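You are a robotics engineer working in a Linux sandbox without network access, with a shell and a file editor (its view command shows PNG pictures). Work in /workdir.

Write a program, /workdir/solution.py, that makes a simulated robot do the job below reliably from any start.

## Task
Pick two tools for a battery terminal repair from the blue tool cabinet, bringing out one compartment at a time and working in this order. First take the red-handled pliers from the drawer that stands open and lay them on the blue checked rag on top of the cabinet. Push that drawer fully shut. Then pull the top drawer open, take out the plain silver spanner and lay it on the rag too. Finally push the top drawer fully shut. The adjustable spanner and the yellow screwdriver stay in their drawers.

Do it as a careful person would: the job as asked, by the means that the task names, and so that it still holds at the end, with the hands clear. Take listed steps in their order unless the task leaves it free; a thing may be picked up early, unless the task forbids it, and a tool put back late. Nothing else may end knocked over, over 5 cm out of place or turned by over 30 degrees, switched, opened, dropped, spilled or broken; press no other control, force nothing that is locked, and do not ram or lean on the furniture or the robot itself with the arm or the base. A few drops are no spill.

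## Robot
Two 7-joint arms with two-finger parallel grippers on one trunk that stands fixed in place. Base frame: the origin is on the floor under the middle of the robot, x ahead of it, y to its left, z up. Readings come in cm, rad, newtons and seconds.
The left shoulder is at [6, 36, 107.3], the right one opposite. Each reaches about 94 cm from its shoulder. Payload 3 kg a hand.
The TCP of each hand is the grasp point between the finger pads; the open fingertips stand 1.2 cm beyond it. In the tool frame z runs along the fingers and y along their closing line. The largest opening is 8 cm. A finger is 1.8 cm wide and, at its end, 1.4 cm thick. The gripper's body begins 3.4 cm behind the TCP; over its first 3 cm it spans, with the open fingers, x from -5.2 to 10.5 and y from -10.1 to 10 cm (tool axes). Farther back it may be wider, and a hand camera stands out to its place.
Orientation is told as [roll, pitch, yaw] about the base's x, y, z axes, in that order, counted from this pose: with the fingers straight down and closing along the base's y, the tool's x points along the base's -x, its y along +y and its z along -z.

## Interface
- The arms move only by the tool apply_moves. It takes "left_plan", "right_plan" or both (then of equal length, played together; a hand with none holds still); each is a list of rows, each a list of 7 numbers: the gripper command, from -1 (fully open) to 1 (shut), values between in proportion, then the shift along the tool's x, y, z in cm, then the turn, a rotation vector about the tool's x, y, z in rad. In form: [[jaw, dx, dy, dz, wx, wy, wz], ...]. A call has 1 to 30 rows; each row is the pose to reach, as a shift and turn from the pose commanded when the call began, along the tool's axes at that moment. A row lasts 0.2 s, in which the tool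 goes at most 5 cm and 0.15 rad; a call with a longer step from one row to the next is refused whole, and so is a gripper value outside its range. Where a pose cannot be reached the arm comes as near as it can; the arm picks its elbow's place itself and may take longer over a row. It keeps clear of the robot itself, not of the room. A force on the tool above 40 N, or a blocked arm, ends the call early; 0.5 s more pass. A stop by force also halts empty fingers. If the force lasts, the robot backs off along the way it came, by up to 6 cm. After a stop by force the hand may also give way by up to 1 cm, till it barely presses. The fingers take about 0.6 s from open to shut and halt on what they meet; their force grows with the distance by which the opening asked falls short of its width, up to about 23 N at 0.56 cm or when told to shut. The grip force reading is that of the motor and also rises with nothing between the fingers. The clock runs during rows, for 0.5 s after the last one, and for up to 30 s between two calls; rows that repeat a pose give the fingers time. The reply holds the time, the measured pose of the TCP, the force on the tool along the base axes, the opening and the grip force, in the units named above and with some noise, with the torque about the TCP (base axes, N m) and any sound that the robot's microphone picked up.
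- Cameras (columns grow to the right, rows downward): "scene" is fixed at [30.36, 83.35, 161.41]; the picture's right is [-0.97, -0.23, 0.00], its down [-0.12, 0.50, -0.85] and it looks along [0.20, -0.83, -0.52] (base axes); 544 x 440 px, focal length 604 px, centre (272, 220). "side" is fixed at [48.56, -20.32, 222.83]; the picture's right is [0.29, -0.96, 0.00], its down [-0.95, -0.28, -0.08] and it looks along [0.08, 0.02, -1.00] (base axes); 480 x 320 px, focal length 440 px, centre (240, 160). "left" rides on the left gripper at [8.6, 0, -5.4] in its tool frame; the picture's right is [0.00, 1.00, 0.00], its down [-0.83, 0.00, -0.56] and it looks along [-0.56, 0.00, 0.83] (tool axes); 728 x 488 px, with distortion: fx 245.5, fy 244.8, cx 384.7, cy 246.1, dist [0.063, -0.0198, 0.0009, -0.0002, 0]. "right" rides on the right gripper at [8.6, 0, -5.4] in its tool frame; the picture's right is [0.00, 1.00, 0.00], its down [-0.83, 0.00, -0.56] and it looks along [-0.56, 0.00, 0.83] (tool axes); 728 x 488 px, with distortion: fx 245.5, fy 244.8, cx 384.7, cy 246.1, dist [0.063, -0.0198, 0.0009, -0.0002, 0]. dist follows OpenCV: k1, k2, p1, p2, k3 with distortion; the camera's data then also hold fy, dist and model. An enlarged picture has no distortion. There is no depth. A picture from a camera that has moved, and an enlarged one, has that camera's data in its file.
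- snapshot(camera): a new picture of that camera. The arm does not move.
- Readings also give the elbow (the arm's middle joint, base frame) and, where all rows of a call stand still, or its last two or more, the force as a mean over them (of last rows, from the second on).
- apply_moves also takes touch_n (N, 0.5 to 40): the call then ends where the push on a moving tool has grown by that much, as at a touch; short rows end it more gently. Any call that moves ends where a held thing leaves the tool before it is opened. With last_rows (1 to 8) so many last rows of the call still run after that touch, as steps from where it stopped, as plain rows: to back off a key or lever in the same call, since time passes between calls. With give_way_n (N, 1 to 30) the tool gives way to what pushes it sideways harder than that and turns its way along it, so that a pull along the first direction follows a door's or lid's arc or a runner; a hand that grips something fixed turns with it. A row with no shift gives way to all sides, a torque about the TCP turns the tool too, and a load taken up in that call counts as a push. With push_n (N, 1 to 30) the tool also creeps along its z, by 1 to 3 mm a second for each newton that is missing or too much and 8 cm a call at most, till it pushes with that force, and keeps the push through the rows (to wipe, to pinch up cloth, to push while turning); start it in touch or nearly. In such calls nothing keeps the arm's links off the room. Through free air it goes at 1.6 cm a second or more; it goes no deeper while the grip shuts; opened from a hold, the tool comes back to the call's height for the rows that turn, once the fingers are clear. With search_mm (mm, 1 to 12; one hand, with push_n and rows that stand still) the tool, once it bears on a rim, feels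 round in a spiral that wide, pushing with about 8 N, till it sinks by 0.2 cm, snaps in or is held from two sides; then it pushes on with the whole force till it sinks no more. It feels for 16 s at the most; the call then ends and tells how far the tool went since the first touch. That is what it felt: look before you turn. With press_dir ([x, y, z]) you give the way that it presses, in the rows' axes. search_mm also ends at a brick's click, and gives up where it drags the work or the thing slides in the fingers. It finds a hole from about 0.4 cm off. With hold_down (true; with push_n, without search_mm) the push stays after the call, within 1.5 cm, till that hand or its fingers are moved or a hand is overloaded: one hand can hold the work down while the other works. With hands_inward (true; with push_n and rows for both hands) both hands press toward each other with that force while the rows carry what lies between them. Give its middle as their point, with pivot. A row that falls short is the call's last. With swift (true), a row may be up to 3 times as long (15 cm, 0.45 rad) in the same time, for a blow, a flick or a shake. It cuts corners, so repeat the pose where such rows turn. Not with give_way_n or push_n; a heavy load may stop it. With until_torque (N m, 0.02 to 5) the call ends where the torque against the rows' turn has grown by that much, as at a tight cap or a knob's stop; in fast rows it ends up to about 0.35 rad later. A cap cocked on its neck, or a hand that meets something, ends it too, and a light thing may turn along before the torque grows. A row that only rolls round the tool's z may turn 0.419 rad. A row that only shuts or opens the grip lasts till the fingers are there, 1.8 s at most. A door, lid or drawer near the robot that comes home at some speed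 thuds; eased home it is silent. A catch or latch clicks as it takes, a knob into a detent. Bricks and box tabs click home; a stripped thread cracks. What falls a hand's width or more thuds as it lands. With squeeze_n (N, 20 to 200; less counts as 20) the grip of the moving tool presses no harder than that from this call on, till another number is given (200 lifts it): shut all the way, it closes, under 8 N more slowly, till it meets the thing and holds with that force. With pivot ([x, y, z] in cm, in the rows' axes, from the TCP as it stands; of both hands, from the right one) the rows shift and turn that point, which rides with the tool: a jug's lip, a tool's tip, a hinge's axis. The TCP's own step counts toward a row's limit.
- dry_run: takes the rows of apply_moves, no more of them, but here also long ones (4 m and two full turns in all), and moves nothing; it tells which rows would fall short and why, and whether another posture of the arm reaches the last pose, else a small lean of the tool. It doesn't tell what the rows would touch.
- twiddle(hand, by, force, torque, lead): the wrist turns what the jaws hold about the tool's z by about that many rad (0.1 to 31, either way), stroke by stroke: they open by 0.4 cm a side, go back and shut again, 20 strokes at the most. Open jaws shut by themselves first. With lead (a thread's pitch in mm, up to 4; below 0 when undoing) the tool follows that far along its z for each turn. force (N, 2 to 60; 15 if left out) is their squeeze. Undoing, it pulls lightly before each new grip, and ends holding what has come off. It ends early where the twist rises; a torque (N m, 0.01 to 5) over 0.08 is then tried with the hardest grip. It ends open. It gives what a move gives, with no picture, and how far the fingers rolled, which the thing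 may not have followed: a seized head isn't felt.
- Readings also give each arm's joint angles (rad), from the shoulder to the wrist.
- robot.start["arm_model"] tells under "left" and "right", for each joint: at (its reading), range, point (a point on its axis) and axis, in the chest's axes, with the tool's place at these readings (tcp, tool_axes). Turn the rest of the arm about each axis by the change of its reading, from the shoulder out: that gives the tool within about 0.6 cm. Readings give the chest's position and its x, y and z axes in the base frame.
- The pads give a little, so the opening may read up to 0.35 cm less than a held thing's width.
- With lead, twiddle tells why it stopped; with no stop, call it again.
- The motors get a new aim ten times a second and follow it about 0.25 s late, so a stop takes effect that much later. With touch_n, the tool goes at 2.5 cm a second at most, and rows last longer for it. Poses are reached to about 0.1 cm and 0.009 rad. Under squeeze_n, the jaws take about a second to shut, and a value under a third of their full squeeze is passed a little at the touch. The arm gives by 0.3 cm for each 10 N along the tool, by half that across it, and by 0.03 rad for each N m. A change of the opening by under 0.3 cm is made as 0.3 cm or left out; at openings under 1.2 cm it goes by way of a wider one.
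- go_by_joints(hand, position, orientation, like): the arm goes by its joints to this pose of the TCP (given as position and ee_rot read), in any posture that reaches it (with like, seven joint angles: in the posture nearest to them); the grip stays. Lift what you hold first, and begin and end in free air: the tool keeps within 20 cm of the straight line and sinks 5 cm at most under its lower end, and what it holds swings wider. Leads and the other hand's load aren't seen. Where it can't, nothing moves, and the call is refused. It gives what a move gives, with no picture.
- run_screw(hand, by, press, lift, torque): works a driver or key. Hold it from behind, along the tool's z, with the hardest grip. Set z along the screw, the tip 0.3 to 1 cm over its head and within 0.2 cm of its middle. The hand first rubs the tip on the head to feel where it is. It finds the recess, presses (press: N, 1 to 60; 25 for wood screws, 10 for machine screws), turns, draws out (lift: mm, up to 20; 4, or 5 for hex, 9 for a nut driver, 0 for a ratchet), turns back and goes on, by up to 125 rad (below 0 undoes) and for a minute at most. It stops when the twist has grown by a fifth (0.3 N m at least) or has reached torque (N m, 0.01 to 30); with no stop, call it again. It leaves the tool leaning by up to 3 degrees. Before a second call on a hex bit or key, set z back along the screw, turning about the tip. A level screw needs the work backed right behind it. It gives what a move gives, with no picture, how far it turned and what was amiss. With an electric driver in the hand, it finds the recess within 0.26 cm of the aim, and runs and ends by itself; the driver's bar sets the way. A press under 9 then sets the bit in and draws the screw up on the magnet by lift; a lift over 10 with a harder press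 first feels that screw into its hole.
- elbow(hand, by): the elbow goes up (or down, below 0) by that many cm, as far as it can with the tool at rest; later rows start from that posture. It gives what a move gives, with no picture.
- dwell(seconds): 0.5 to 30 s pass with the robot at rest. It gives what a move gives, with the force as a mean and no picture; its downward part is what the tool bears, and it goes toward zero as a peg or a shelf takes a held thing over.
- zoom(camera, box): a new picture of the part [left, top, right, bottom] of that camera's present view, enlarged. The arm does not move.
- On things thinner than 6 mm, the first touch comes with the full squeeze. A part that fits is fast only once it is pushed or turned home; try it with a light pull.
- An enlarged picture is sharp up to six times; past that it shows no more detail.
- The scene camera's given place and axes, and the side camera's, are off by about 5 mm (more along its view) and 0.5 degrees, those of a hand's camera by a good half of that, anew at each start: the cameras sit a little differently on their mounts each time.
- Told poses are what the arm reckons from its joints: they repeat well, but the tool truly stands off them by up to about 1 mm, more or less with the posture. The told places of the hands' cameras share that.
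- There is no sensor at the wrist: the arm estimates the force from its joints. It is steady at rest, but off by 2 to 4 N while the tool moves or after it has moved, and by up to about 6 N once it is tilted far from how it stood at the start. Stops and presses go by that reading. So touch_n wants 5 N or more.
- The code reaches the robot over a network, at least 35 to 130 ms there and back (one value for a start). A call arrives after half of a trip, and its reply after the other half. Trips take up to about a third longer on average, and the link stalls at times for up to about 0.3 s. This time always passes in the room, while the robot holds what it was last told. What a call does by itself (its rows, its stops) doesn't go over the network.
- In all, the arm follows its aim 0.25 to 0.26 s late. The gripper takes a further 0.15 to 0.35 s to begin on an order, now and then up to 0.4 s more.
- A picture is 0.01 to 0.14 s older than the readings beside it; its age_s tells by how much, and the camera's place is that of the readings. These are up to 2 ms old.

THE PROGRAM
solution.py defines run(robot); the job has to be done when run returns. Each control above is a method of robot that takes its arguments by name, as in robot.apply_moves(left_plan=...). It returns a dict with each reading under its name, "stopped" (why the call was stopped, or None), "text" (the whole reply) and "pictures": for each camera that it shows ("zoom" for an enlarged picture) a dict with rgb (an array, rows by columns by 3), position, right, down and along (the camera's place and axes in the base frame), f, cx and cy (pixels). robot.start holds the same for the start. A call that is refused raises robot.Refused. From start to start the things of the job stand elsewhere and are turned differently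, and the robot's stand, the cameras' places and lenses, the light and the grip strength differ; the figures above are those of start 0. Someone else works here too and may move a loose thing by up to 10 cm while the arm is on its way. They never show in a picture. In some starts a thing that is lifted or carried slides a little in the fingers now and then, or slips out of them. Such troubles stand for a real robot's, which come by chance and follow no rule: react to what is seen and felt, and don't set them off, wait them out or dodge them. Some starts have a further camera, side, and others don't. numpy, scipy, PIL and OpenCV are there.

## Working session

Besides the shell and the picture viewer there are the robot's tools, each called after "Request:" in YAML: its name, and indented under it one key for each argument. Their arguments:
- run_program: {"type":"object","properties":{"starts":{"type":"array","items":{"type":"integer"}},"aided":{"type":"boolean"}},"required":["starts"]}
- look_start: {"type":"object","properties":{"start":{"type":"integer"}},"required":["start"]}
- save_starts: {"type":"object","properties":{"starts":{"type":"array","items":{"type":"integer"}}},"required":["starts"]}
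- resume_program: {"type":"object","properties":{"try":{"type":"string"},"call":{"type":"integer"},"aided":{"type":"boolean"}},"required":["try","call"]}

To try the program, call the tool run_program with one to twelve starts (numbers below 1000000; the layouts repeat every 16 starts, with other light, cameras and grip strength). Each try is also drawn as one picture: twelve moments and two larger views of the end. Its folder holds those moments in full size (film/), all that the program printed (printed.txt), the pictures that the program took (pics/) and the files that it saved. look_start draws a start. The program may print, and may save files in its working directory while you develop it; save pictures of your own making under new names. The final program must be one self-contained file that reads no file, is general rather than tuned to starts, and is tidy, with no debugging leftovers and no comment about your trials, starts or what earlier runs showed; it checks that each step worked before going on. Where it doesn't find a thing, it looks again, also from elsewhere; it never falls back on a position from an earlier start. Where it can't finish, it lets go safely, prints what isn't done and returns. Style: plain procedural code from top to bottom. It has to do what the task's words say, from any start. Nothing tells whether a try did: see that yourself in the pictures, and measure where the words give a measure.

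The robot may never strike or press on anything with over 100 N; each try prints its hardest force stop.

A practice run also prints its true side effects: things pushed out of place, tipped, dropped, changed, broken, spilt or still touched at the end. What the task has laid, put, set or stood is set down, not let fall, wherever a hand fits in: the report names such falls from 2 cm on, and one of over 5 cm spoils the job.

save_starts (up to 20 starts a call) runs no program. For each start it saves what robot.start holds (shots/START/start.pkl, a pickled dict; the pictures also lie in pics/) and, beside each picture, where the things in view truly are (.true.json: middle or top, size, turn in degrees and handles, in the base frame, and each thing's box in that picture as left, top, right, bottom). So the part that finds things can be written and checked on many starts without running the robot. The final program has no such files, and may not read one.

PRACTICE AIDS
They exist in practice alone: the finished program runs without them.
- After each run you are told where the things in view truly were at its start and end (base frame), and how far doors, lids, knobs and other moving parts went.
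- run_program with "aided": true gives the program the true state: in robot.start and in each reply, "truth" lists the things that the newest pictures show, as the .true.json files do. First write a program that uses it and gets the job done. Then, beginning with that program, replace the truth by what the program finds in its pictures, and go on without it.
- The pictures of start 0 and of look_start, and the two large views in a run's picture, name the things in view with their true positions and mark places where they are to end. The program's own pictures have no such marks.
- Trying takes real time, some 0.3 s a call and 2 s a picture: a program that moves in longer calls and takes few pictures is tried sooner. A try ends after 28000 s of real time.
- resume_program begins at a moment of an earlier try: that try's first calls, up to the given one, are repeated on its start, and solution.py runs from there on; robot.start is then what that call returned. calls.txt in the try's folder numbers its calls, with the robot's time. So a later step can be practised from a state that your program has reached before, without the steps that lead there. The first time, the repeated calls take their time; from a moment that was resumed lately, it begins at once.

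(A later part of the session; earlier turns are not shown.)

```bash
cd /workdir && ls -la . src runs && cat src/1_model.py
```

```text
.:
total 88
drwxr-xr-x  8 agent agent 4096 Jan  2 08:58 .
drwxr-xr-x 22 root  root  4096 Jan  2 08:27 ..
-rw-r--r--  1 agent agent 6078 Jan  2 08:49 base.py
-rw-r--r--  1 agent agent 1959 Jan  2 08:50 e1.py
-rw-r--r--  1 agent agent 4290 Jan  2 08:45 fitgeo.py
-rw-r--r--  1 agent agent 1868 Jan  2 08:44 lib.py
-rw-r--r--  1 agent agent  778 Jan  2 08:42 mont.py
drwxr-xr-x  2 agent agent 4096 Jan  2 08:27 pics
drwxr-xr-x  4 agent agent 4096 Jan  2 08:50 runs
drwxr-xr-x 42 agent agent 4096 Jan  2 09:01 shots
-rw-r--r--  1 agent agent 8037 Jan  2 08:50 solution.py
drwxr-xr-x  2 agent agent 4096 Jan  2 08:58 src
drwxr-xr-x  3 agent agent 4096 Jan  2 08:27 start0
-rw-r--r--  1 agent agent 1219 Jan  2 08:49 t1.py
-rw-r--r--  1 agent agent 1133 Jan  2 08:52 t2.py
-rw-r--r--  1 agent agent 1206 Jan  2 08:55 t3.py
-rw-r--r--  1 agent agent  747 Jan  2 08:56 t4.py
drwxr-xr-x  2 agent agent 4096 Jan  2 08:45 tmp
-rw-r--r--  1 agent agent 1257 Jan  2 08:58 tsee.py

runs:
total 16
drwxr-xr-x 4 agent agent 4096 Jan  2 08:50 .
drwxr-xr-x 8 agent agent 4096 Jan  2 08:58 ..
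drwxr-xr-x 4 agent agent 4096 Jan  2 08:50 002_start0
drwxr-xr-x 4 agent agent 4096 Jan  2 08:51 003_start0

src:
total 36
drwxr-xr-x 2 agent agent  4096 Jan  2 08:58 .
drwxr-xr-x 8 agent agent  4096 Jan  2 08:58 ..
-rw-r--r-- 1 agent agent 10846 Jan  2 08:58 1_model.py
-rw-r--r-- 1 agent agent 14809 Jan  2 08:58 2_see.py
"""Bring the pliers and the spanner from the tool cabinet onto the rag, one drawer at a time.

Lengths are in cm and angles in rad. Once the cabinet is found, all places are in its own frame:
x runs into the cabinet, y to the left and z up, from the floor under the middle of a shut handle.
The dict `job` carries the robot, its last readings and all that has been seen so far.
"""
from itertools import product

import cv2
import numpy as np
from scipy.optimize import least_squares
from scipy.spatial.transform import Rotation

# The cabinet. Drawer 0 is the top one and drawer 1 the one under it.
LIP_X, FRONT_X, BACK_X, HALF_WIDTH = -0.2, 3.1, 48.1, 33.1
MAT_Z, RAG_Z, RIM_Z, RIM = 96.1, 96.4, 96.9, 0.8
HANDLE_Z, FLOOR_Z = (92.8, 82.0), (83.6, 72.8)
HANDLE_HALF, LIP_HEIGHT, PANEL, DRAWER_HALF, WIDE_OPEN = 29.1, 2.6, 1.6, 29.4, 36.5
DRAWER_NAME = ("top drawer", "second drawer")
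TOP = "top of the cabinet"
RAG_HALF = 12.0

# Each tool in its own frame, u along it. "paint" lists strokes (u0, v0, u1, v1, radius) by colour;
# "grips" lists (u, width there), the one nearest to its balance point first.
TOOLS = {
    "pliers": dict(
        half=(8.7, 2.7), height=1.7, grips=[(0.6, 4.7), (-1.5, 5.1), (4.8, 2.5), (-4.0, 5.4), (-7.0, 5.4)],
        paint=dict(red=[(-7.8, s * 2.05, -3.5, s * 2.05, 0.65) for s in (-1, 1)]
                   + [(-3.5, s * 2.05, 1.0, s * 1.55, 0.65) for s in (-1, 1)],
                   steel=[(4.2, 0, 7.6, 0, 1.15)])),
    "spanner": dict(
        half=(8.8, 1.5), height=1.0, grips=[(0.3, 1.3), (-2.0, 1.2), (2.5, 1.4), (-4.5, 1.2), (4.5, 1.5)],
        paint=dict(steel=[(-6.4, 0, 3.0, 0, 0.6), (3.0, 0, 6.2, 0, 0.75)]
                   + [(6.9, s * 0.8, 8.1, s * 1.0, 0.5) for s in (-1, 1)]
                   + [(-7.2, s * 0.7, -8.1, s * 0.7, 0.25) for s in (-1, 1)])),
    "adjustable spanner": dict(
        half=(10.4, 2.8), height=1.6, paint=dict(steel=[(-9.4, 0, 4.0, 0, 1.0), (6.2, 0, 7.5, 0, 2.4)])),
    "screwdriver": dict(
        half=(10.7, 1.8), height=3.2,
        paint=dict(yellow=[(-10.0, -0.9, -10.0, 0.9, 0.7), (-1.3, -0.2, -1.3, 0.2, 1.25)],
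                   steel=[(0.5, 0, 8.8, 0, 0.3)])),
}
STAYS_IN = ("screwdriver", "adjustable spanner")

# The robot. Boxes are (x0, x1, y0, y1, z0, z1); those of its stand are in the base frame.
HANDS = ("right", "left")
DOWN = np.diag([-1.0, 1.0, -1.0])
STAND = np.array([(-23, 18, -53, 53, 0, 74), (-18, -10, -4, 4, 0, 200),
                  (-9, 14, 28, 44, 74, 114), (-9, 14, -44, -28, 74, 114)], float)
ARM_BALLS = 10
CAMERA_AT = np.array([8.7, 0.0, -5.4])
CAMERA_SLANT = 0.597
FULL_WIDTH = 8.0


# ---------------------------------------------------------------- geometry

def turn(axis, angle):
    """Rotation matrices about a unit axis, one for each angle."""
    k = np.cross(np.eye(3), axis)
    angle = np.asarray(angle, float)[..., None, None]
    return np.eye(3) + np.sin(angle) * k + (1 - np.cos(angle)) * (k @ k)


def yawed(angle):
    return turn((0, 0, 1), angle)


def wrap(angle):
    return (angle + np.pi) % (2 * np.pi) - np.pi


def attitude(heading, tilt, spin=0.0, roll=0.0):
    """Tool axes with the fingers tilted from straight down toward a heading, spun about their own line."""
    return yawed(heading) @ turn((0, 1, 0), -tilt) @ turn((1, 0, 0), roll) @ yawed(spin) @ DOWN


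def tip_reach(axes, way):
    """How far the shut fingertips stand out from the TCP along a direction."""
    x, y, z = np.moveaxis(np.asarray(way, float) @ axes, -1, 0)
    return 0.9 * abs(x) + 1.3 * abs(y) + 1.2 * z


def to_base(job, points):
    return np.asarray(points, float) @ job["axes"].T + job["origin"]


def to_cabinet(job, points):
    return (np.asarray(points, float) - job["origin"]) @ job["axes"]


def room_boxes(opened):
    """The cabinet with its drawers out by these lengths, the two walls and the bench with its things."""
    boxes = [(FRONT_X, BACK_X, -HALF_WIDTH, HALF_WIDTH, HANDLE_Z[0], MAT_Z),
             (FRONT_X, FRONT_X + RIM, -HALF_WIDTH, HALF_WIDTH, HANDLE_Z[0], RIM_Z),
             (FRONT_X, BACK_X, DRAWER_HALF, HALF_WIDTH, 0, RIM_Z),
             (FRONT_X, BACK_X, -HALF_WIDTH, -DRAWER_HALF, 0, RIM_Z),
             (LIP_X, BACK_X, -HALF_WIDTH, HALF_WIDTH, 0, FLOOR_Z[1] - 1.4),
             (-150, 70, -70, -45, 0, 250), (50.5, 70, -70, 150, 0, 250),
             (-45, 50, 43, 150, 0, 80), (-5, 50, 48, 150, 0, 105)]
    for out, high, floor in zip(opened, HANDLE_Z, FLOOR_Z):
        front, low = FRONT_X - out, floor - 1.3
        boxes += [(LIP_X - out, front, -HANDLE_HALF, HANDLE_HALF, high - LIP_HEIGHT, high),
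                  (front, front + PANEL, -31.3, 31.3, low, high + 0.1),
                  (front, 5, DRAWER_HALF, 30.5, low, high - 2.1),
                  (front, 5, -30.5, -DRAWER_HALF, low, high - 2.1),
                  (front, front + 41, -30, 30, low, floor)]
    return np.array(boxes, float)


def box_gap(points, boxes):
    """Distance of each point from the nearest box, below zero inside one."""
    x, y, z = np.moveaxis(points, -1, 0).astype(np.float32)
    gap = np.full(x.shape, 99, np.float32)
    for x0, x1, y0, y1, z0, z1 in boxes.astype(np.float32):
        d = np.maximum(x0 - x, x - x1), np.maximum(y0 - y, y - y1), np.maximum(z0 - z, z - z1)
        outside = np.sqrt(sum(np.maximum(k, 0) ** 2 for k in d))
        gap = np.minimum(gap, outside + np.minimum(np.maximum(np.maximum(d[0], d[1]), d[2]), 0))
    return gap


def ball_gap(points, balls):
    """Distance of each point from the nearest of the balls (x, y, z, radius)."""
    gap = np.full(points.shape[:-1], 99.0)
    for ball in balls:
        gap = np.minimum(gap, np.linalg.norm(points - ball[:3], axis=-1) - ball[3])
    return gap


# ---------------------------------------------------------------- the arm's model

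def forward(job, hand, q):
    """TCP, tool axes, and a point and the axis of each joint, for each row of joint angles."""
    model = job["model"][hand]
    rot, shift = job["axes"].T[None], to_cabinet(job, job["chest"])[None]
    points, axes = [], []
    for j in range(7):
        axis, point = np.array(model["axis"][j]), np.array(model["point"][j])
        axis = axis / np.linalg.norm(axis)
        at = rot @ point + shift
        rot = rot @ turn(axis, q[:, j] - model["at"][j])
        shift = at - rot @ point
        points.append(rot @ point + shift)
        axes.append(rot @ axis)
    tool = rot @ Rotation.from_matrix(model["tool_axes"]).as_matrix()
    return rot @ model["tcp"] + shift, tool, np.stack(points, 1), np.stack(axes, 1)


def joint_range(job, hand):
    """The joints' limits, less a margin; the elbow also keeps short of full stretch."""
    low, high = np.array(job["model"][hand]["range"]).T
    low[3] = 0.45
    return low + 0.13, high - 0.13


def inverse(job, hand, position, axes, q, steps):
    """Joint angles near q that reach the poses, and by how much each one misses."""
    low, high = joint_range(job, hand)
    for step in range(steps + 1):
        tcp, tool, points, hinges = forward(job, hand, q)
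        twist = Rotation.from_matrix(axes @ tool.transpose(0, 2, 1)).as_rotvec()
        error = np.concatenate([(position - tcp) / 30, twist], 1)[..., None]
        miss = 30 * np.linalg.norm(error, axis=(1, 2))
        if step == steps or miss.max() < 0.02:
            return q, miss
        jacobian = np.concatenate([np.cross(hinges, tcp[:, None] - points) / 30, hinges], 2)
        pull = (jacobian @ error)[..., 0]
        jacobian[((q <= low) & (pull < 0)) | ((q >= high) & (pull > 0))] = 0
        damped = jacobian.transpose(0, 2, 1) @ jacobian + 0.002 * np.eye(6)
        change = (jacobian @ np.linalg.solve(damped, error))[..., 0]
        q = np.clip(q + change / np.maximum(1, abs(change).max(1, keepdims=True) / 0.4), low, high)


def hand_balls(width):
    """Balls in the tool frame that cover wrist, gripper and camera. The fingers' ones come last and
    stop short of the tips, so that a touch that is meant does not count as a collision."""
    balls = [(x, y, -4.6, 1.2) for x in (-0.9, 0.9) for y in np.linspace(-8.9, 8.9, 9)]
    balls += [(0, y, -7.8, 2.8) for y in np.linspace(-7.5, 7.5, 5)] + [(0, y, -12.5, 3.5) for y in (-6.8, 6.8)]
    balls += [(-4.2, y, z, 1.25) for y in (-1, 1) for z in (-5.8, -6.9)] + [(9.3, 0, -6.5, 2.0), (6, 0, -8, 1.2)]
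    balls += [(0, 0, z, 4.8) for z in (-14, -17.5, -21, -24.5)]
    balls += [(0, s * (width / 2 + out), z, 1.0) for out, z in ((1.6, -2.8), (0.9, -1.0)) for s in (-1, 1)]
    return np.array(balls, float)


def robot_balls(job, hand, q, carried):
    """Centres and radii of the balls that cover one arm's links and, after them, the carried ones."""
    tcp, tool, points, hinges = forward(job, hand, q)
    shoulder, upper, elbow, wrist = points[:, 1], points[:, 2], points[:, 3], points[:, 5]
    forearm = 38.4 * hinges[:, 4] * np.sign(np.sum(hinges[:, 4] * (wrist - elbow), 1, keepdims=True))
    links = [shoulder + part * (upper - shoulder) for part in (0.5, 0.8)]
    links += [elbow + side * hinges[:, 3] for side in (-6, 6)]
    links += [wrist - part * forearm for part in (0.85, 0.6)]
    links += [wrist - part * forearm + side * hinges[:, 5] for part in (0.3, 0) for side in (-6.5, 6.5)]
    centres = np.concatenate([np.stack(links, 1), tcp[:, None] + carried[..., :3] @ tool.transpose(0, 2, 1)], 1)
    return centres, np.r_[7, 7, 6.5, 6.5, 6.5, 6.5, 5, 5, 5.5, 5.5, carried[:, 3]]


def joints(job, hand):
    return np.array(job["now"][hand + "_joint angles"], float)


def pose(job, hand):
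    axes = Rotation.from_euler("xyz", job["now"][hand + "_ee_rot"]).as_matrix() @ DOWN
    return to_cabinet(job, job["now"][hand + "_position"]), job["axes"].T @ axes


def standing_balls(job, hand):
    """The balls (x, y, z, radius) of an arm as it stands now, with its fingertips."""
    width = job["now"][hand + "_width"]
    tips = [(0, s * (width / 2 + 0.7), 0.3, 1.2) for s in (-1, 1)]
    centres, radii = robot_balls(job, hand, joints(job, hand)[None], np.r_[hand_balls(width), tips])
    return np.c_[centres[0], radii]


def other(hand):
    return HANDS[1 - HANDS.index(hand)]


def clearance(job, hand, q, boxes, width):
    """For each posture, the room left round the hand, or round the links less a margin for them."""
    centres, radii = robot_balls(job, hand, q.reshape(-1, 7), hand_balls(width))
    gap = box_gap(centres, boxes) - radii
    gap[:, :ARM_BALLS] -= 1.5
    own = np.minimum(box_gap(to_base(job, centres[:, 4:]), STAND),
                     ball_gap(centres[:, 4:], standing_balls(job, other(hand))[np.r_[:ARM_BALLS, 28:45]]))
    upper_arm = np.linalg.norm(centres[:, ARM_BALLS:, None] - centres[:, None, :2], axis=-1).min(2) - 7
    own[:, ARM_BALLS - 4:] = np.minimum(own[:, ARM_BALLS - 4:], upper_arm)
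    return np.minimum(gap.min(1), (own - radii[4:]).min(1) - 1.5).reshape(q.shape[:-1])
```

```bash
cd /workdir && cat src/2_see.py && cat tsee.py && cat lib.py
```

```text
# ---------------------------------------------------------------- seeing

def project(view, points):
    """Pixels (column, row) of points, and whether each one lies in the picture."""
    x, y, depth = np.moveaxis((points - view["at"]) @ view["axes"], -1, 0)
    x, y = x / np.maximum(depth, 0.1), y / np.maximum(depth, 0.1)
    k1, k2, p1, p2, k3 = view.get("dist", np.zeros(5))
    r = x * x + y * y
    stretch = 1 + r * (k1 + r * (k2 + r * k3))
    column = view["cx"] + view["f"] * (x * stretch + 2 * p1 * x * y + p2 * (r + 2 * x * x))
    row = view["cy"] + view.get("fy", view["f"]) * (y * stretch + p1 * (r + 2 * y * y) + 2 * p2 * x * y)
    rows, columns = view["rgb"].shape[:2]
    inside = (depth > 1) & (r < 3) & (column > 2) & (column < columns - 2) & (row > 2) & (row < rows - 2)
    return np.stack([column, row], -1) - 0.5, inside


def sample(image, pixels):
    pixels = np.clip(pixels, -1e4, 1e4).astype(np.float32)
    return cv2.remap(image, pixels[..., 0], pixels[..., 1], cv2.INTER_LINEAR)


def make_view(job, camera, picture):
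    """A picture with its camera's corrected place in the cabinet's frame, and the arms as they stood."""
    axes = job["axes"].T @ np.array([picture["right"], picture["down"], picture["along"]], float).T
    at = to_cabinet(job, picture["position"])
    error = job["mount"].get(camera, np.zeros(6))
    balls = np.concatenate([standing_balls(job, hand) for hand in HANDS])
    balls = balls[np.linalg.norm(balls[:, :3] - at, axis=1) > balls[:, 3] + 2.8]
    return dict(picture, camera=camera, rgb=np.asarray(picture["rgb"], np.float32), balls=balls,
                at=at + axes @ error[:3], axes=axes @ Rotation.from_rotvec(error[3:]).as_matrix())


def take_view(job, camera):
    return make_view(job, camera, job["robot"].snapshot(camera=camera)["pictures"][camera])


def in_sight(view, points, boxes):
    """Whether each point is in the picture and hidden neither by a box nor by an arm."""
    rays = (points - view["at"]).astype(np.float32)
    length = np.linalg.norm(rays, axis=-1)
    rays = rays / length[..., None] + 1e-9
    clear = project(view, points)[1]
    for box in boxes:
        a, b = (box[0::2] - view["at"]) / rays, (box[1::2] - view["at"]) / rays
        enter, leave = np.minimum(a, b).max(-1), np.maximum(a, b).min(-1)
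        clear &= (enter > leave) | (leave < 0) | (enter > length - 0.3)
    for ball in view["balls"]:
        along = rays @ (ball[:3] - view["at"])
        beside = np.sum((ball[:3] - view["at"]) ** 2) - along ** 2
        clear &= (along < 0) | (along > length) | (beside > (ball[3] + 0.6) ** 2)
    return clear


def top_view(view, bounds, z, scale, boxes):
    """The picture laid out on a level plane, rows along x and columns along y, and what of it is seen."""
    x, y = np.meshgrid(np.arange(*bounds[:2], 1 / scale), np.arange(*bounds[2:], 1 / scale), indexing="ij")
    points = np.stack([x, y, np.full(x.shape, z)], -1)
    return sample(view["rgb"], project(view, points)[0]), in_sight(view, points, boxes), points


def ramp(value, low, high):
    return np.clip((value - low) / (high - low), 0, 1)


def blueness(rgb):
    return (rgb[..., 2] - rgb[..., 0]) / (rgb[..., 2] + rgb[..., 0] + 30)


def match(layers, kernels_at, angles, scale, bounds):
    """The place (x, y, angle) at which the turned kernels best fit the layers, and the fit there."""
    best = (-np.inf, None)
    for angle in angles:
        fit = sum(cv2.filter2D(layer.astype(np.float32), -1, kernel.astype(np.float32), borderType=cv2.BORDER_CONSTANT)
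                  for layer, kernel in zip(layers, kernels_at(angle)))
        row, column = np.unravel_index(fit.argmax(), fit.shape)
        if fit[row, column] > best[0]:
            best = (float(fit[row, column]), np.array([bounds[0] + row / scale, bounds[2] + column / scale, angle]))
    return best[1], best[0]


def kernel_grid(reach, scale, angle):
    """The coordinates, along and across a turned shape, of a square kernel's cells."""
    steps = np.arange(-round(reach * scale), round(reach * scale) + 1) / scale
    x, y = np.meshgrid(steps, steps, indexing="ij")
    return x * np.cos(angle) + y * np.sin(angle), y * np.cos(angle) - x * np.sin(angle)


def contrast_kernel(distance, band):
    """Weights that give a shape's inside less a band round it, from the signed distance to its outline."""
    inside, around = ramp(distance, 0.1, -0.1), ramp(distance, 0.1, 0.3) * (distance < band)
    return inside / inside.sum() - around / around.sum()


def rough_cabinet(job, pictures):
    """The cabinet's (x, y, yaw) in the base frame from its dark top, its blue rim and the top handle."""
    bounds, middle = (-10, 160, -130, 130), (FRONT_X + BACK_X) / 2
    layers = [0, 0, 0]
    for camera, picture in pictures.items():
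        view = make_view(job, camera, picture)
        rgb, seen, _ = top_view(view, bounds, RIM_Z, 1, [])
        blue, bright = ramp(blueness(rgb), 0.1, 0.25), ramp(rgb.mean(-1), 80, 120)
        layers[0] += seen * (np.maximum(1 - bright, blue) - 0.7)
        layers[1] += seen * blue * (1 - bright)
        rgb, seen, _ = top_view(view, bounds, HANDLE_Z[0], 1, [])
        layers[2] += seen * ramp(rgb.mean(-1), 60, 110)

    def kernels_at(angle):
        u, v = kernel_grid(42, 1, angle)
        edge = np.maximum(abs(u) - (BACK_X - middle), abs(v) - HALF_WIDTH)
        mat, rim, within = edge < -2, ramp(abs(edge + 0.3), 1.5, 0.5), abs(edge + 3) < 1
        handle = np.maximum(abs(u + middle - 1) - 2, abs(v) - HANDLE_HALF) < 0
        return mat / mat.sum(), 2 * (rim / rim.sum() - within / within.sum()), 0.3 * handle / handle.sum()

    (x, y, yaw), _ = match(layers, kernels_at, np.radians(np.arange(-100, 101, 2)), 1, bounds)
    return np.array([x - middle * np.cos(yaw), y - middle * np.sin(yaw), yaw])


def rim_edges(at):
    """Points on the borders of the blue rim and of the top handle, as a camera at this place sees them,
    each with a step toward its blue side."""
    sides = [((-1, 0), -FRONT_X), ((1, 0), BACK_X), ((0, -1), HALF_WIDTH), ((0, 1), HALF_WIDTH)]
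    points, steps = [], []
    for (nx, ny), far in sides:
        out = np.array([nx, ny, 0.0])
        line = np.outer(np.linspace(-28, 28, 24), (0, 1, 0)) if nx else np.outer(np.linspace(7, 44, 16), (1, 0, 0))
        borders = [(far - RIM, MAT_Z if at @ out < far - RIM else RIM_Z, 1)]
        if at @ out < far:
            borders.append((far, RIM_Z, -1))
        elif nx < 0:
            borders.append((far, HANDLE_Z[0], -1))
        for offset, z, side in borders:
            points.append(line + offset * out + (0, 0, z))
            steps.append(np.tile(side * out, (len(line), 1)))
    return np.concatenate(points), np.concatenate(steps)


def measure_edges(view, search):
    """Rim points, the pixels at which their edges are found and the edges' normals in the picture."""
    points, steps = rim_edges(view["at"])
    pixels = project(view, points)[0]
    run = project(view, points + 0.1 * np.cross(steps, (0, 0, 1)))[0] - pixels
    normals = run[:, ::-1] * (1, -1) / (np.linalg.norm(run, axis=1, keepdims=True) + 1e-9)
    normals *= np.sign(np.sum(normals * (project(view, points + 0.1 * steps)[0] - pixels), 1))[:, None]
    offsets = np.arange(-search, search + 0.01, 0.2)
    lines = pixels[:, None] + normals[:, None] * offsets[:, None]
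    rgb = cv2.GaussianBlur(view["rgb"], (0, 0), 0.7)
    blue = rgb[..., 2] - rgb[..., 0]
    rise = sample(blue, lines + 0.8 * normals[:, None]) - sample(blue, lines - 0.8 * normals[:, None])
    best = rise.argmax(1)
    good = (rise.max(1) > 7) & (best > 0) & (best < len(offsets) - 1) & in_sight(view, points, [])
    return points[good], lines[np.arange(len(best)), best][good], normals[good]


def set_frame(job, place):
    job["origin"], job["axes"] = np.array([place[0], place[1], 0]), yawed(place[2])


def fit_cabinet(job, pictures):
    """Fits the cabinet's frame and each camera's small error to the pictures. Tells whether it held."""
    set_frame(job, np.zeros(3))
    job["mount"] = {}
    guess = np.r_[rough_cabinet(job, pictures), np.zeros(6 * len(pictures))]
    doubt = np.concatenate([np.repeat((0.3, 0.005) if camera in HANDS else (0.5, 0.009), 3) for camera in pictures])
    unit = np.r_[1, 1, 0.02, doubt]

    def adopt(values):
        set_frame(job, values[:3])
        job["mount"] = dict(zip(pictures, values[3:].reshape(-1, 6)))

    def misses(values):
        """Pixels by which the edges are missed if the cabinet and the cameras are shifted to these values."""
        result = []
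        for view, edge, old, new in zip(views, edges, guess[3:].reshape(-1, 6), values[3:].reshape(-1, 6)):
            moved = dict(view, at=view["at"] + view["axes"] @ (new - old)[:3],
                         axes=view["axes"] @ Rotation.from_rotvec((new - old)[3:]).as_matrix())
            points = to_cabinet(job, edge[0] @ yawed(values[2]).T + (values[0], values[1], 0))
            result.append(np.sum((project(moved, points)[0] - edge[1]) * edge[2], 1))
        return np.concatenate(result)

    for search in (12, 7, 4, 3):
        adopt(guess)
        views = [make_view(job, camera, picture) for camera, picture in pictures.items()]
        edges = [measure_edges(view, search) for view in views]
        if sum(len(edge[0]) for edge in edges) < 80:
            return False
        found = least_squares(lambda v: np.r_[np.arcsinh(2 * misses(v)) / 2, v[3:] / doubt], guess, x_scale=unit).x
        fitting = np.concatenate([edge[0] for edge in edges])[abs(misses(found)) < 1]
        guess = found
    adopt(guess)
    return len(fitting) > 80 and np.sum(abs(fitting[:, 1]) > 31) > 12 and np.sum(fitting[:, 0] < 5) > 20


def measure_drawer(job, views, drawer):
    """How far a drawer stands out, from the line where its bright handle meets the blue; None if unseen."""
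    out = np.arange(-1, 39, 0.1)
    x, y = np.meshgrid(FRONT_X - out, np.linspace(-26, 26, 27), indexing="ij")
    line = np.stack([x, y, np.full(x.shape, HANDLE_Z[drawer])], -1)
    above = room_boxes((job["opened"][0], 0))
    above = above[above[:, 4] > HANDLE_Z[drawer] - 0.1]
    votes, count = 0, 0
    for view in views:
        handle, behind = (sample(view["rgb"], project(view, line + (step, 0, 0))[0]) for step in (-0.6, 0.6))
        seen = in_sight(view, line + (0.4, 0, 0), above)
        step = ramp(blueness(behind) - blueness(handle), 0, 0.3) * ramp(handle[..., 0] - behind[..., 0], 0, 40)
        votes, count = votes + np.sum(step * seen, 1), count + np.sum(seen, 1)
    fit = votes / np.maximum(count, 12)
    if fit.max() < 0.25:
        return None
    near = abs(out - out[np.argmax(fit > max(0.22, 0.45 * fit.max()))] - 0.6) < 1.5
    weight = np.maximum(fit - 0.5 * fit[near].max(), 0) * near
    return max(0.0, float(out @ weight / weight.sum()))


def find_rag(job, views):
    """Updates the rag's (x, y, yaw) from the views. Tells whether enough of it was seen."""
    bounds, layer, count = (FRONT_X + RIM + 0.4, BACK_X - RIM - 0.4, -31.8, 31.8), 0, 0
    for view in views:
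        rgb, seen, _ = top_view(view, bounds, RAG_Z, 2, [])
        cloth = ramp(cv2.blur(rgb[..., 2], (3, 3)), 70, 100) * ramp(cv2.blur(blueness(rgb), (5, 5)), 0.03, 0.1)
        layer, count = layer + seen * (cloth - 0.5), count + seen

    def kernels_at(angle):
        u, v = kernel_grid(21, 2, angle)
        edge = np.maximum(abs(u), abs(v)) - RAG_HALF
        kernel = ramp(edge, 0.3, -0.3) * 2 - 1
        return [kernel * (edge < 3) / np.sum(edge < 0) * 2 / 1.56]

    place, fit = match([layer / np.maximum(count, 1)], kernels_at, np.radians(np.arange(-45, 45, 3)), 2, bounds)
    job["rag_fit"] = fit
    if fit > 0.55:
        job["rag"] = place
    return fit > 0.55


def on_rag(job, points):
    """By how much points lie inside the rag's edge."""
    local = (points[..., :2] - job["rag"][:2]) @ yawed(job["rag"][2])[:2, :2]
    return RAG_HALF - abs(local).max(-1)


def colour_layers(job, view, where, bounds, z, scale):
    """How red, yellow and steel-like a surface looks, from -0.5 to 0.5, and 0 where it is not seen."""
    rgb, seen, points = top_view(view, bounds, z, scale, room_boxes(job["opened"]))
    r, g, b = np.moveaxis(rgb, -1, 0)
    red = ramp((r - np.maximum(g, b)) / (r + 15), 0.15, 0.35)
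    yellow = ramp((np.minimum(r, g) - b) / (r + 15), 0.15, 0.3)
    grey = rgb.mean(-1)
    cloth = on_rag(job, points) if where == TOP else np.full(grey.shape, -9.0)
    bare = (seen & (cloth < -0.5)).astype(np.float32)
    filled = cv2.blur(np.minimum(grey, 110) * bare, (8 * scale,) * 2) / (cv2.blur(bare, (8 * scale,) * 2) + 1e-4)
    ground = cv2.medianBlur(np.where(bare > 0, grey, filled).astype(np.uint8), 8 * scale + 1)
    steel = ramp((grey + 12) / (ground + 12.0), 1.15, 1.6)
    if np.any(seen & (cloth > 0)):
        weave = cv2.medianBlur(blueness(rgb), 3)
        plain = ramp(weave / max(0.05, np.median(weave[seen & (cloth > 0)])), 0.7, 0.4)
        steel = np.where(cloth > -0.5, cv2.morphologyEx(plain, cv2.MORPH_OPEN, np.ones((3, 3))), steel)
        seen &= abs(cloth) > 0.6
    steel = steel * (1 - np.maximum(red, yellow))
    return {colour: seen * (layer - 0.5) for colour, layer in dict(red=red, yellow=yellow, steel=steel).items()}


def find_tool(job, views, name, where):
    """A tool's place (x, y, yaw) in a drawer or on the top, and how well it fits there, from 0 to 1."""
    tool, scale = TOOLS[name], 4
    if where == TOP:
        bounds, z = (FRONT_X + RIM + 0.3, BACK_X - RIM - 0.3, -32, 32), RAG_Z
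    else:
        front = FRONT_X + PANEL - job["opened"][where]
        bounds, z = (front + 0.3, min(front + 39, 16), -DRAWER_HALF + 0.3, DRAWER_HALF - 0.3), FLOOR_Z[where]
    seen = [colour_layers(job, view, where, bounds, z + 0.6 * tool["height"], scale) for view in views]
    layers = []
    for colour in tool["paint"]:
        stack = np.array([layer[colour] for layer in seen])
        layers.append(np.where(stack.max(0) > 0, stack.max(0), stack.min(0)))
    shares = (1.0,) if len(layers) == 1 else (0.75, 0.25)

    def kernels_at(angle):
        u, v = kernel_grid(tool["half"][0] + 1.5, scale, angle)
        kernels = []
        for share, strokes in zip(shares, tool["paint"].values()):
            distance = np.inf
            for u0, v0, u1, v1, radius in strokes:
                t = np.clip(((u - u0) * (u1 - u0) + (v - v0) * (v1 - v0)) / ((u1 - u0) ** 2 + (v1 - v0) ** 2), 0, 1)
                distance = np.minimum(distance, np.hypot(u - u0 - t * (u1 - u0), v - v0 - t * (v1 - v0)) - radius)
            kernels.append(share * contrast_kernel(distance, 1.3))
        return kernels

    place, _ = match(layers, kernels_at, np.radians(np.arange(0, 360, 4)), scale, bounds)
    return match(layers, kernels_at, place[2] + np.radians(np.arange(-3, 4)), scale, bounds)
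import sys,time
from lib import load,tocab,rz
exec(open('src/1_model.py').read()+open('src/2_see.py').read())
np.set_printoptions(precision=2,suppress=True,linewidth=200)
E=[]
for i in map(int,sys.argv[1:]):
    s,T,c=load(i);t=time.time()
    job=dict(now=s,model=s['arm_model'],chest=np.array(s['chest position']),opened=[0,0])
    pics={k:v for k,v in s['pictures'].items() if k!='side' or i%2}
    ok=fit_cabinet(job,pics)
    yaw=np.arctan2(job['axes'][1,0],job['axes'][0,0])
    e=np.r_[tocab(c,job['origin'])[:2],np.degrees(yaw-c[2])];E.append(e)
    views=[make_view(job,k,v) for k,v in pics.items()]
    o0=measure_drawer(job,views,0);o1=measure_drawer(job,views,1);job['opened']=[o0 or 0,o1 or 0]
    rk=find_rag(job,views)
    P=T['pliers'];a=np.radians(P['yaw']);tp=to_cabinet(job,np.array(P['centre'])+rz(a)@[0,.73,0])
    out=[]
    for v in views[1:3]:
        p,f=find_tool(job,[v],'pliers',1);out.append(np.r_[p[:2]-tp[:2],np.degrees(wrap(p[2]+yaw-a)),f])
    p,f=find_tool(job,views[1:3],'adjustable spanner',1)
    print(i,ok,e,'open %.2f %.2f'%(o0 if o0 is not None else -9,o1 if o1 is not None else -9),'rag',job.get('rag'),'%.2f'%job['rag_fit'],*out,p,'%.2f'%f,'%.1fs'%(time.time()-t))
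print(np.mean(E,0),np.std(E,0),np.abs(E).max(0))
import pickle, json, glob, numpy as np, cv2
from scipy.spatial.transform import Rotation as Ro
np.set_printoptions(precision=2,suppress=True,linewidth=200)
def load(i):
    s=pickle.load(open(f'/workdir/shots/{i}/start.pkl','rb'))
    T={}
    for f in glob.glob(f'/workdir/shots/{i}/pics/*.true.json'):
        for t in json.load(open(f))['things']: T[t['name']]=t
    d=T['top tool cabinet drawer']; h=d['handles'][0]; yaw=np.arctan2(-d['axis'][1],-d['axis'][0])
    return s,T,np.array([h[0],h[1],yaw])
def rz(a): return np.array([[np.cos(a),-np.sin(a),0],[np.sin(a),np.cos(a),0],[0,0,1.]])
def tobase(c,P): return np.asarray(P,float)@rz(c[2]).T+[c[0],c[1],0]
def tocab(c,P): return (np.asarray(P,float)-[c[0],c[1],0])@rz(c[2])
def project(p,P):
    d=np.asarray(P,float)-p['position']; z=d@p['along']; x=d@p['right']/z; y=d@p['down']/z
    if 'dist' in p:
        k1,k2,p1,p2,k3=p['dist']; r=x*x+y*y; g=1+k1*r+k2*r*r+k3*r**3
        x,y=x*g+2*p1*x*y+p2*(r+2*x*x), y*g+p1*(r+2*y*y)+2*p2*x*y
    return np.stack([p['f']*x+p['cx'],p.get('fy',p['f'])*y+p['cy']],-1)
def ray(p,uv):
    uv=np.asarray(uv,float).reshape(-1,1,2)
    K=np.array([[p['f'],0,p['cx']],[0,p.get('fy',p['f']),p['cy']],[0,0,1]])
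    n=cv2.undistortPointsIter(uv,K,np.array(p.get('dist',np.zeros(5)),float),None,None,(3,50,1e-9)).reshape(-1,2)
    return n[:,:1]*p['right']+n[:,1:]*p['down']+p['along']
def onz(p,uv,z):
    r=ray(p,uv); return p['position']+r*((z-p['position'][2])/r[:,2:])
def tri(obs):
    A=np.zeros((3,3));b=np.zeros(3)
    for o,r in obs:
        r=r/np.linalg.norm(r);M=np.eye(3)-np.outer(r,r);A+=M;b+=M@o
    return np.linalg.solve(A,b)
def loadpic(path):
    from PIL import Image
    p=json.load(open(path.replace('.png','.json')))
    p={k:(np.array(v) if isinstance(v,list) else v) for k,v in p.items()}
    p['rgb']=np.array(Image.open(path).convert('RGB')); return p
```

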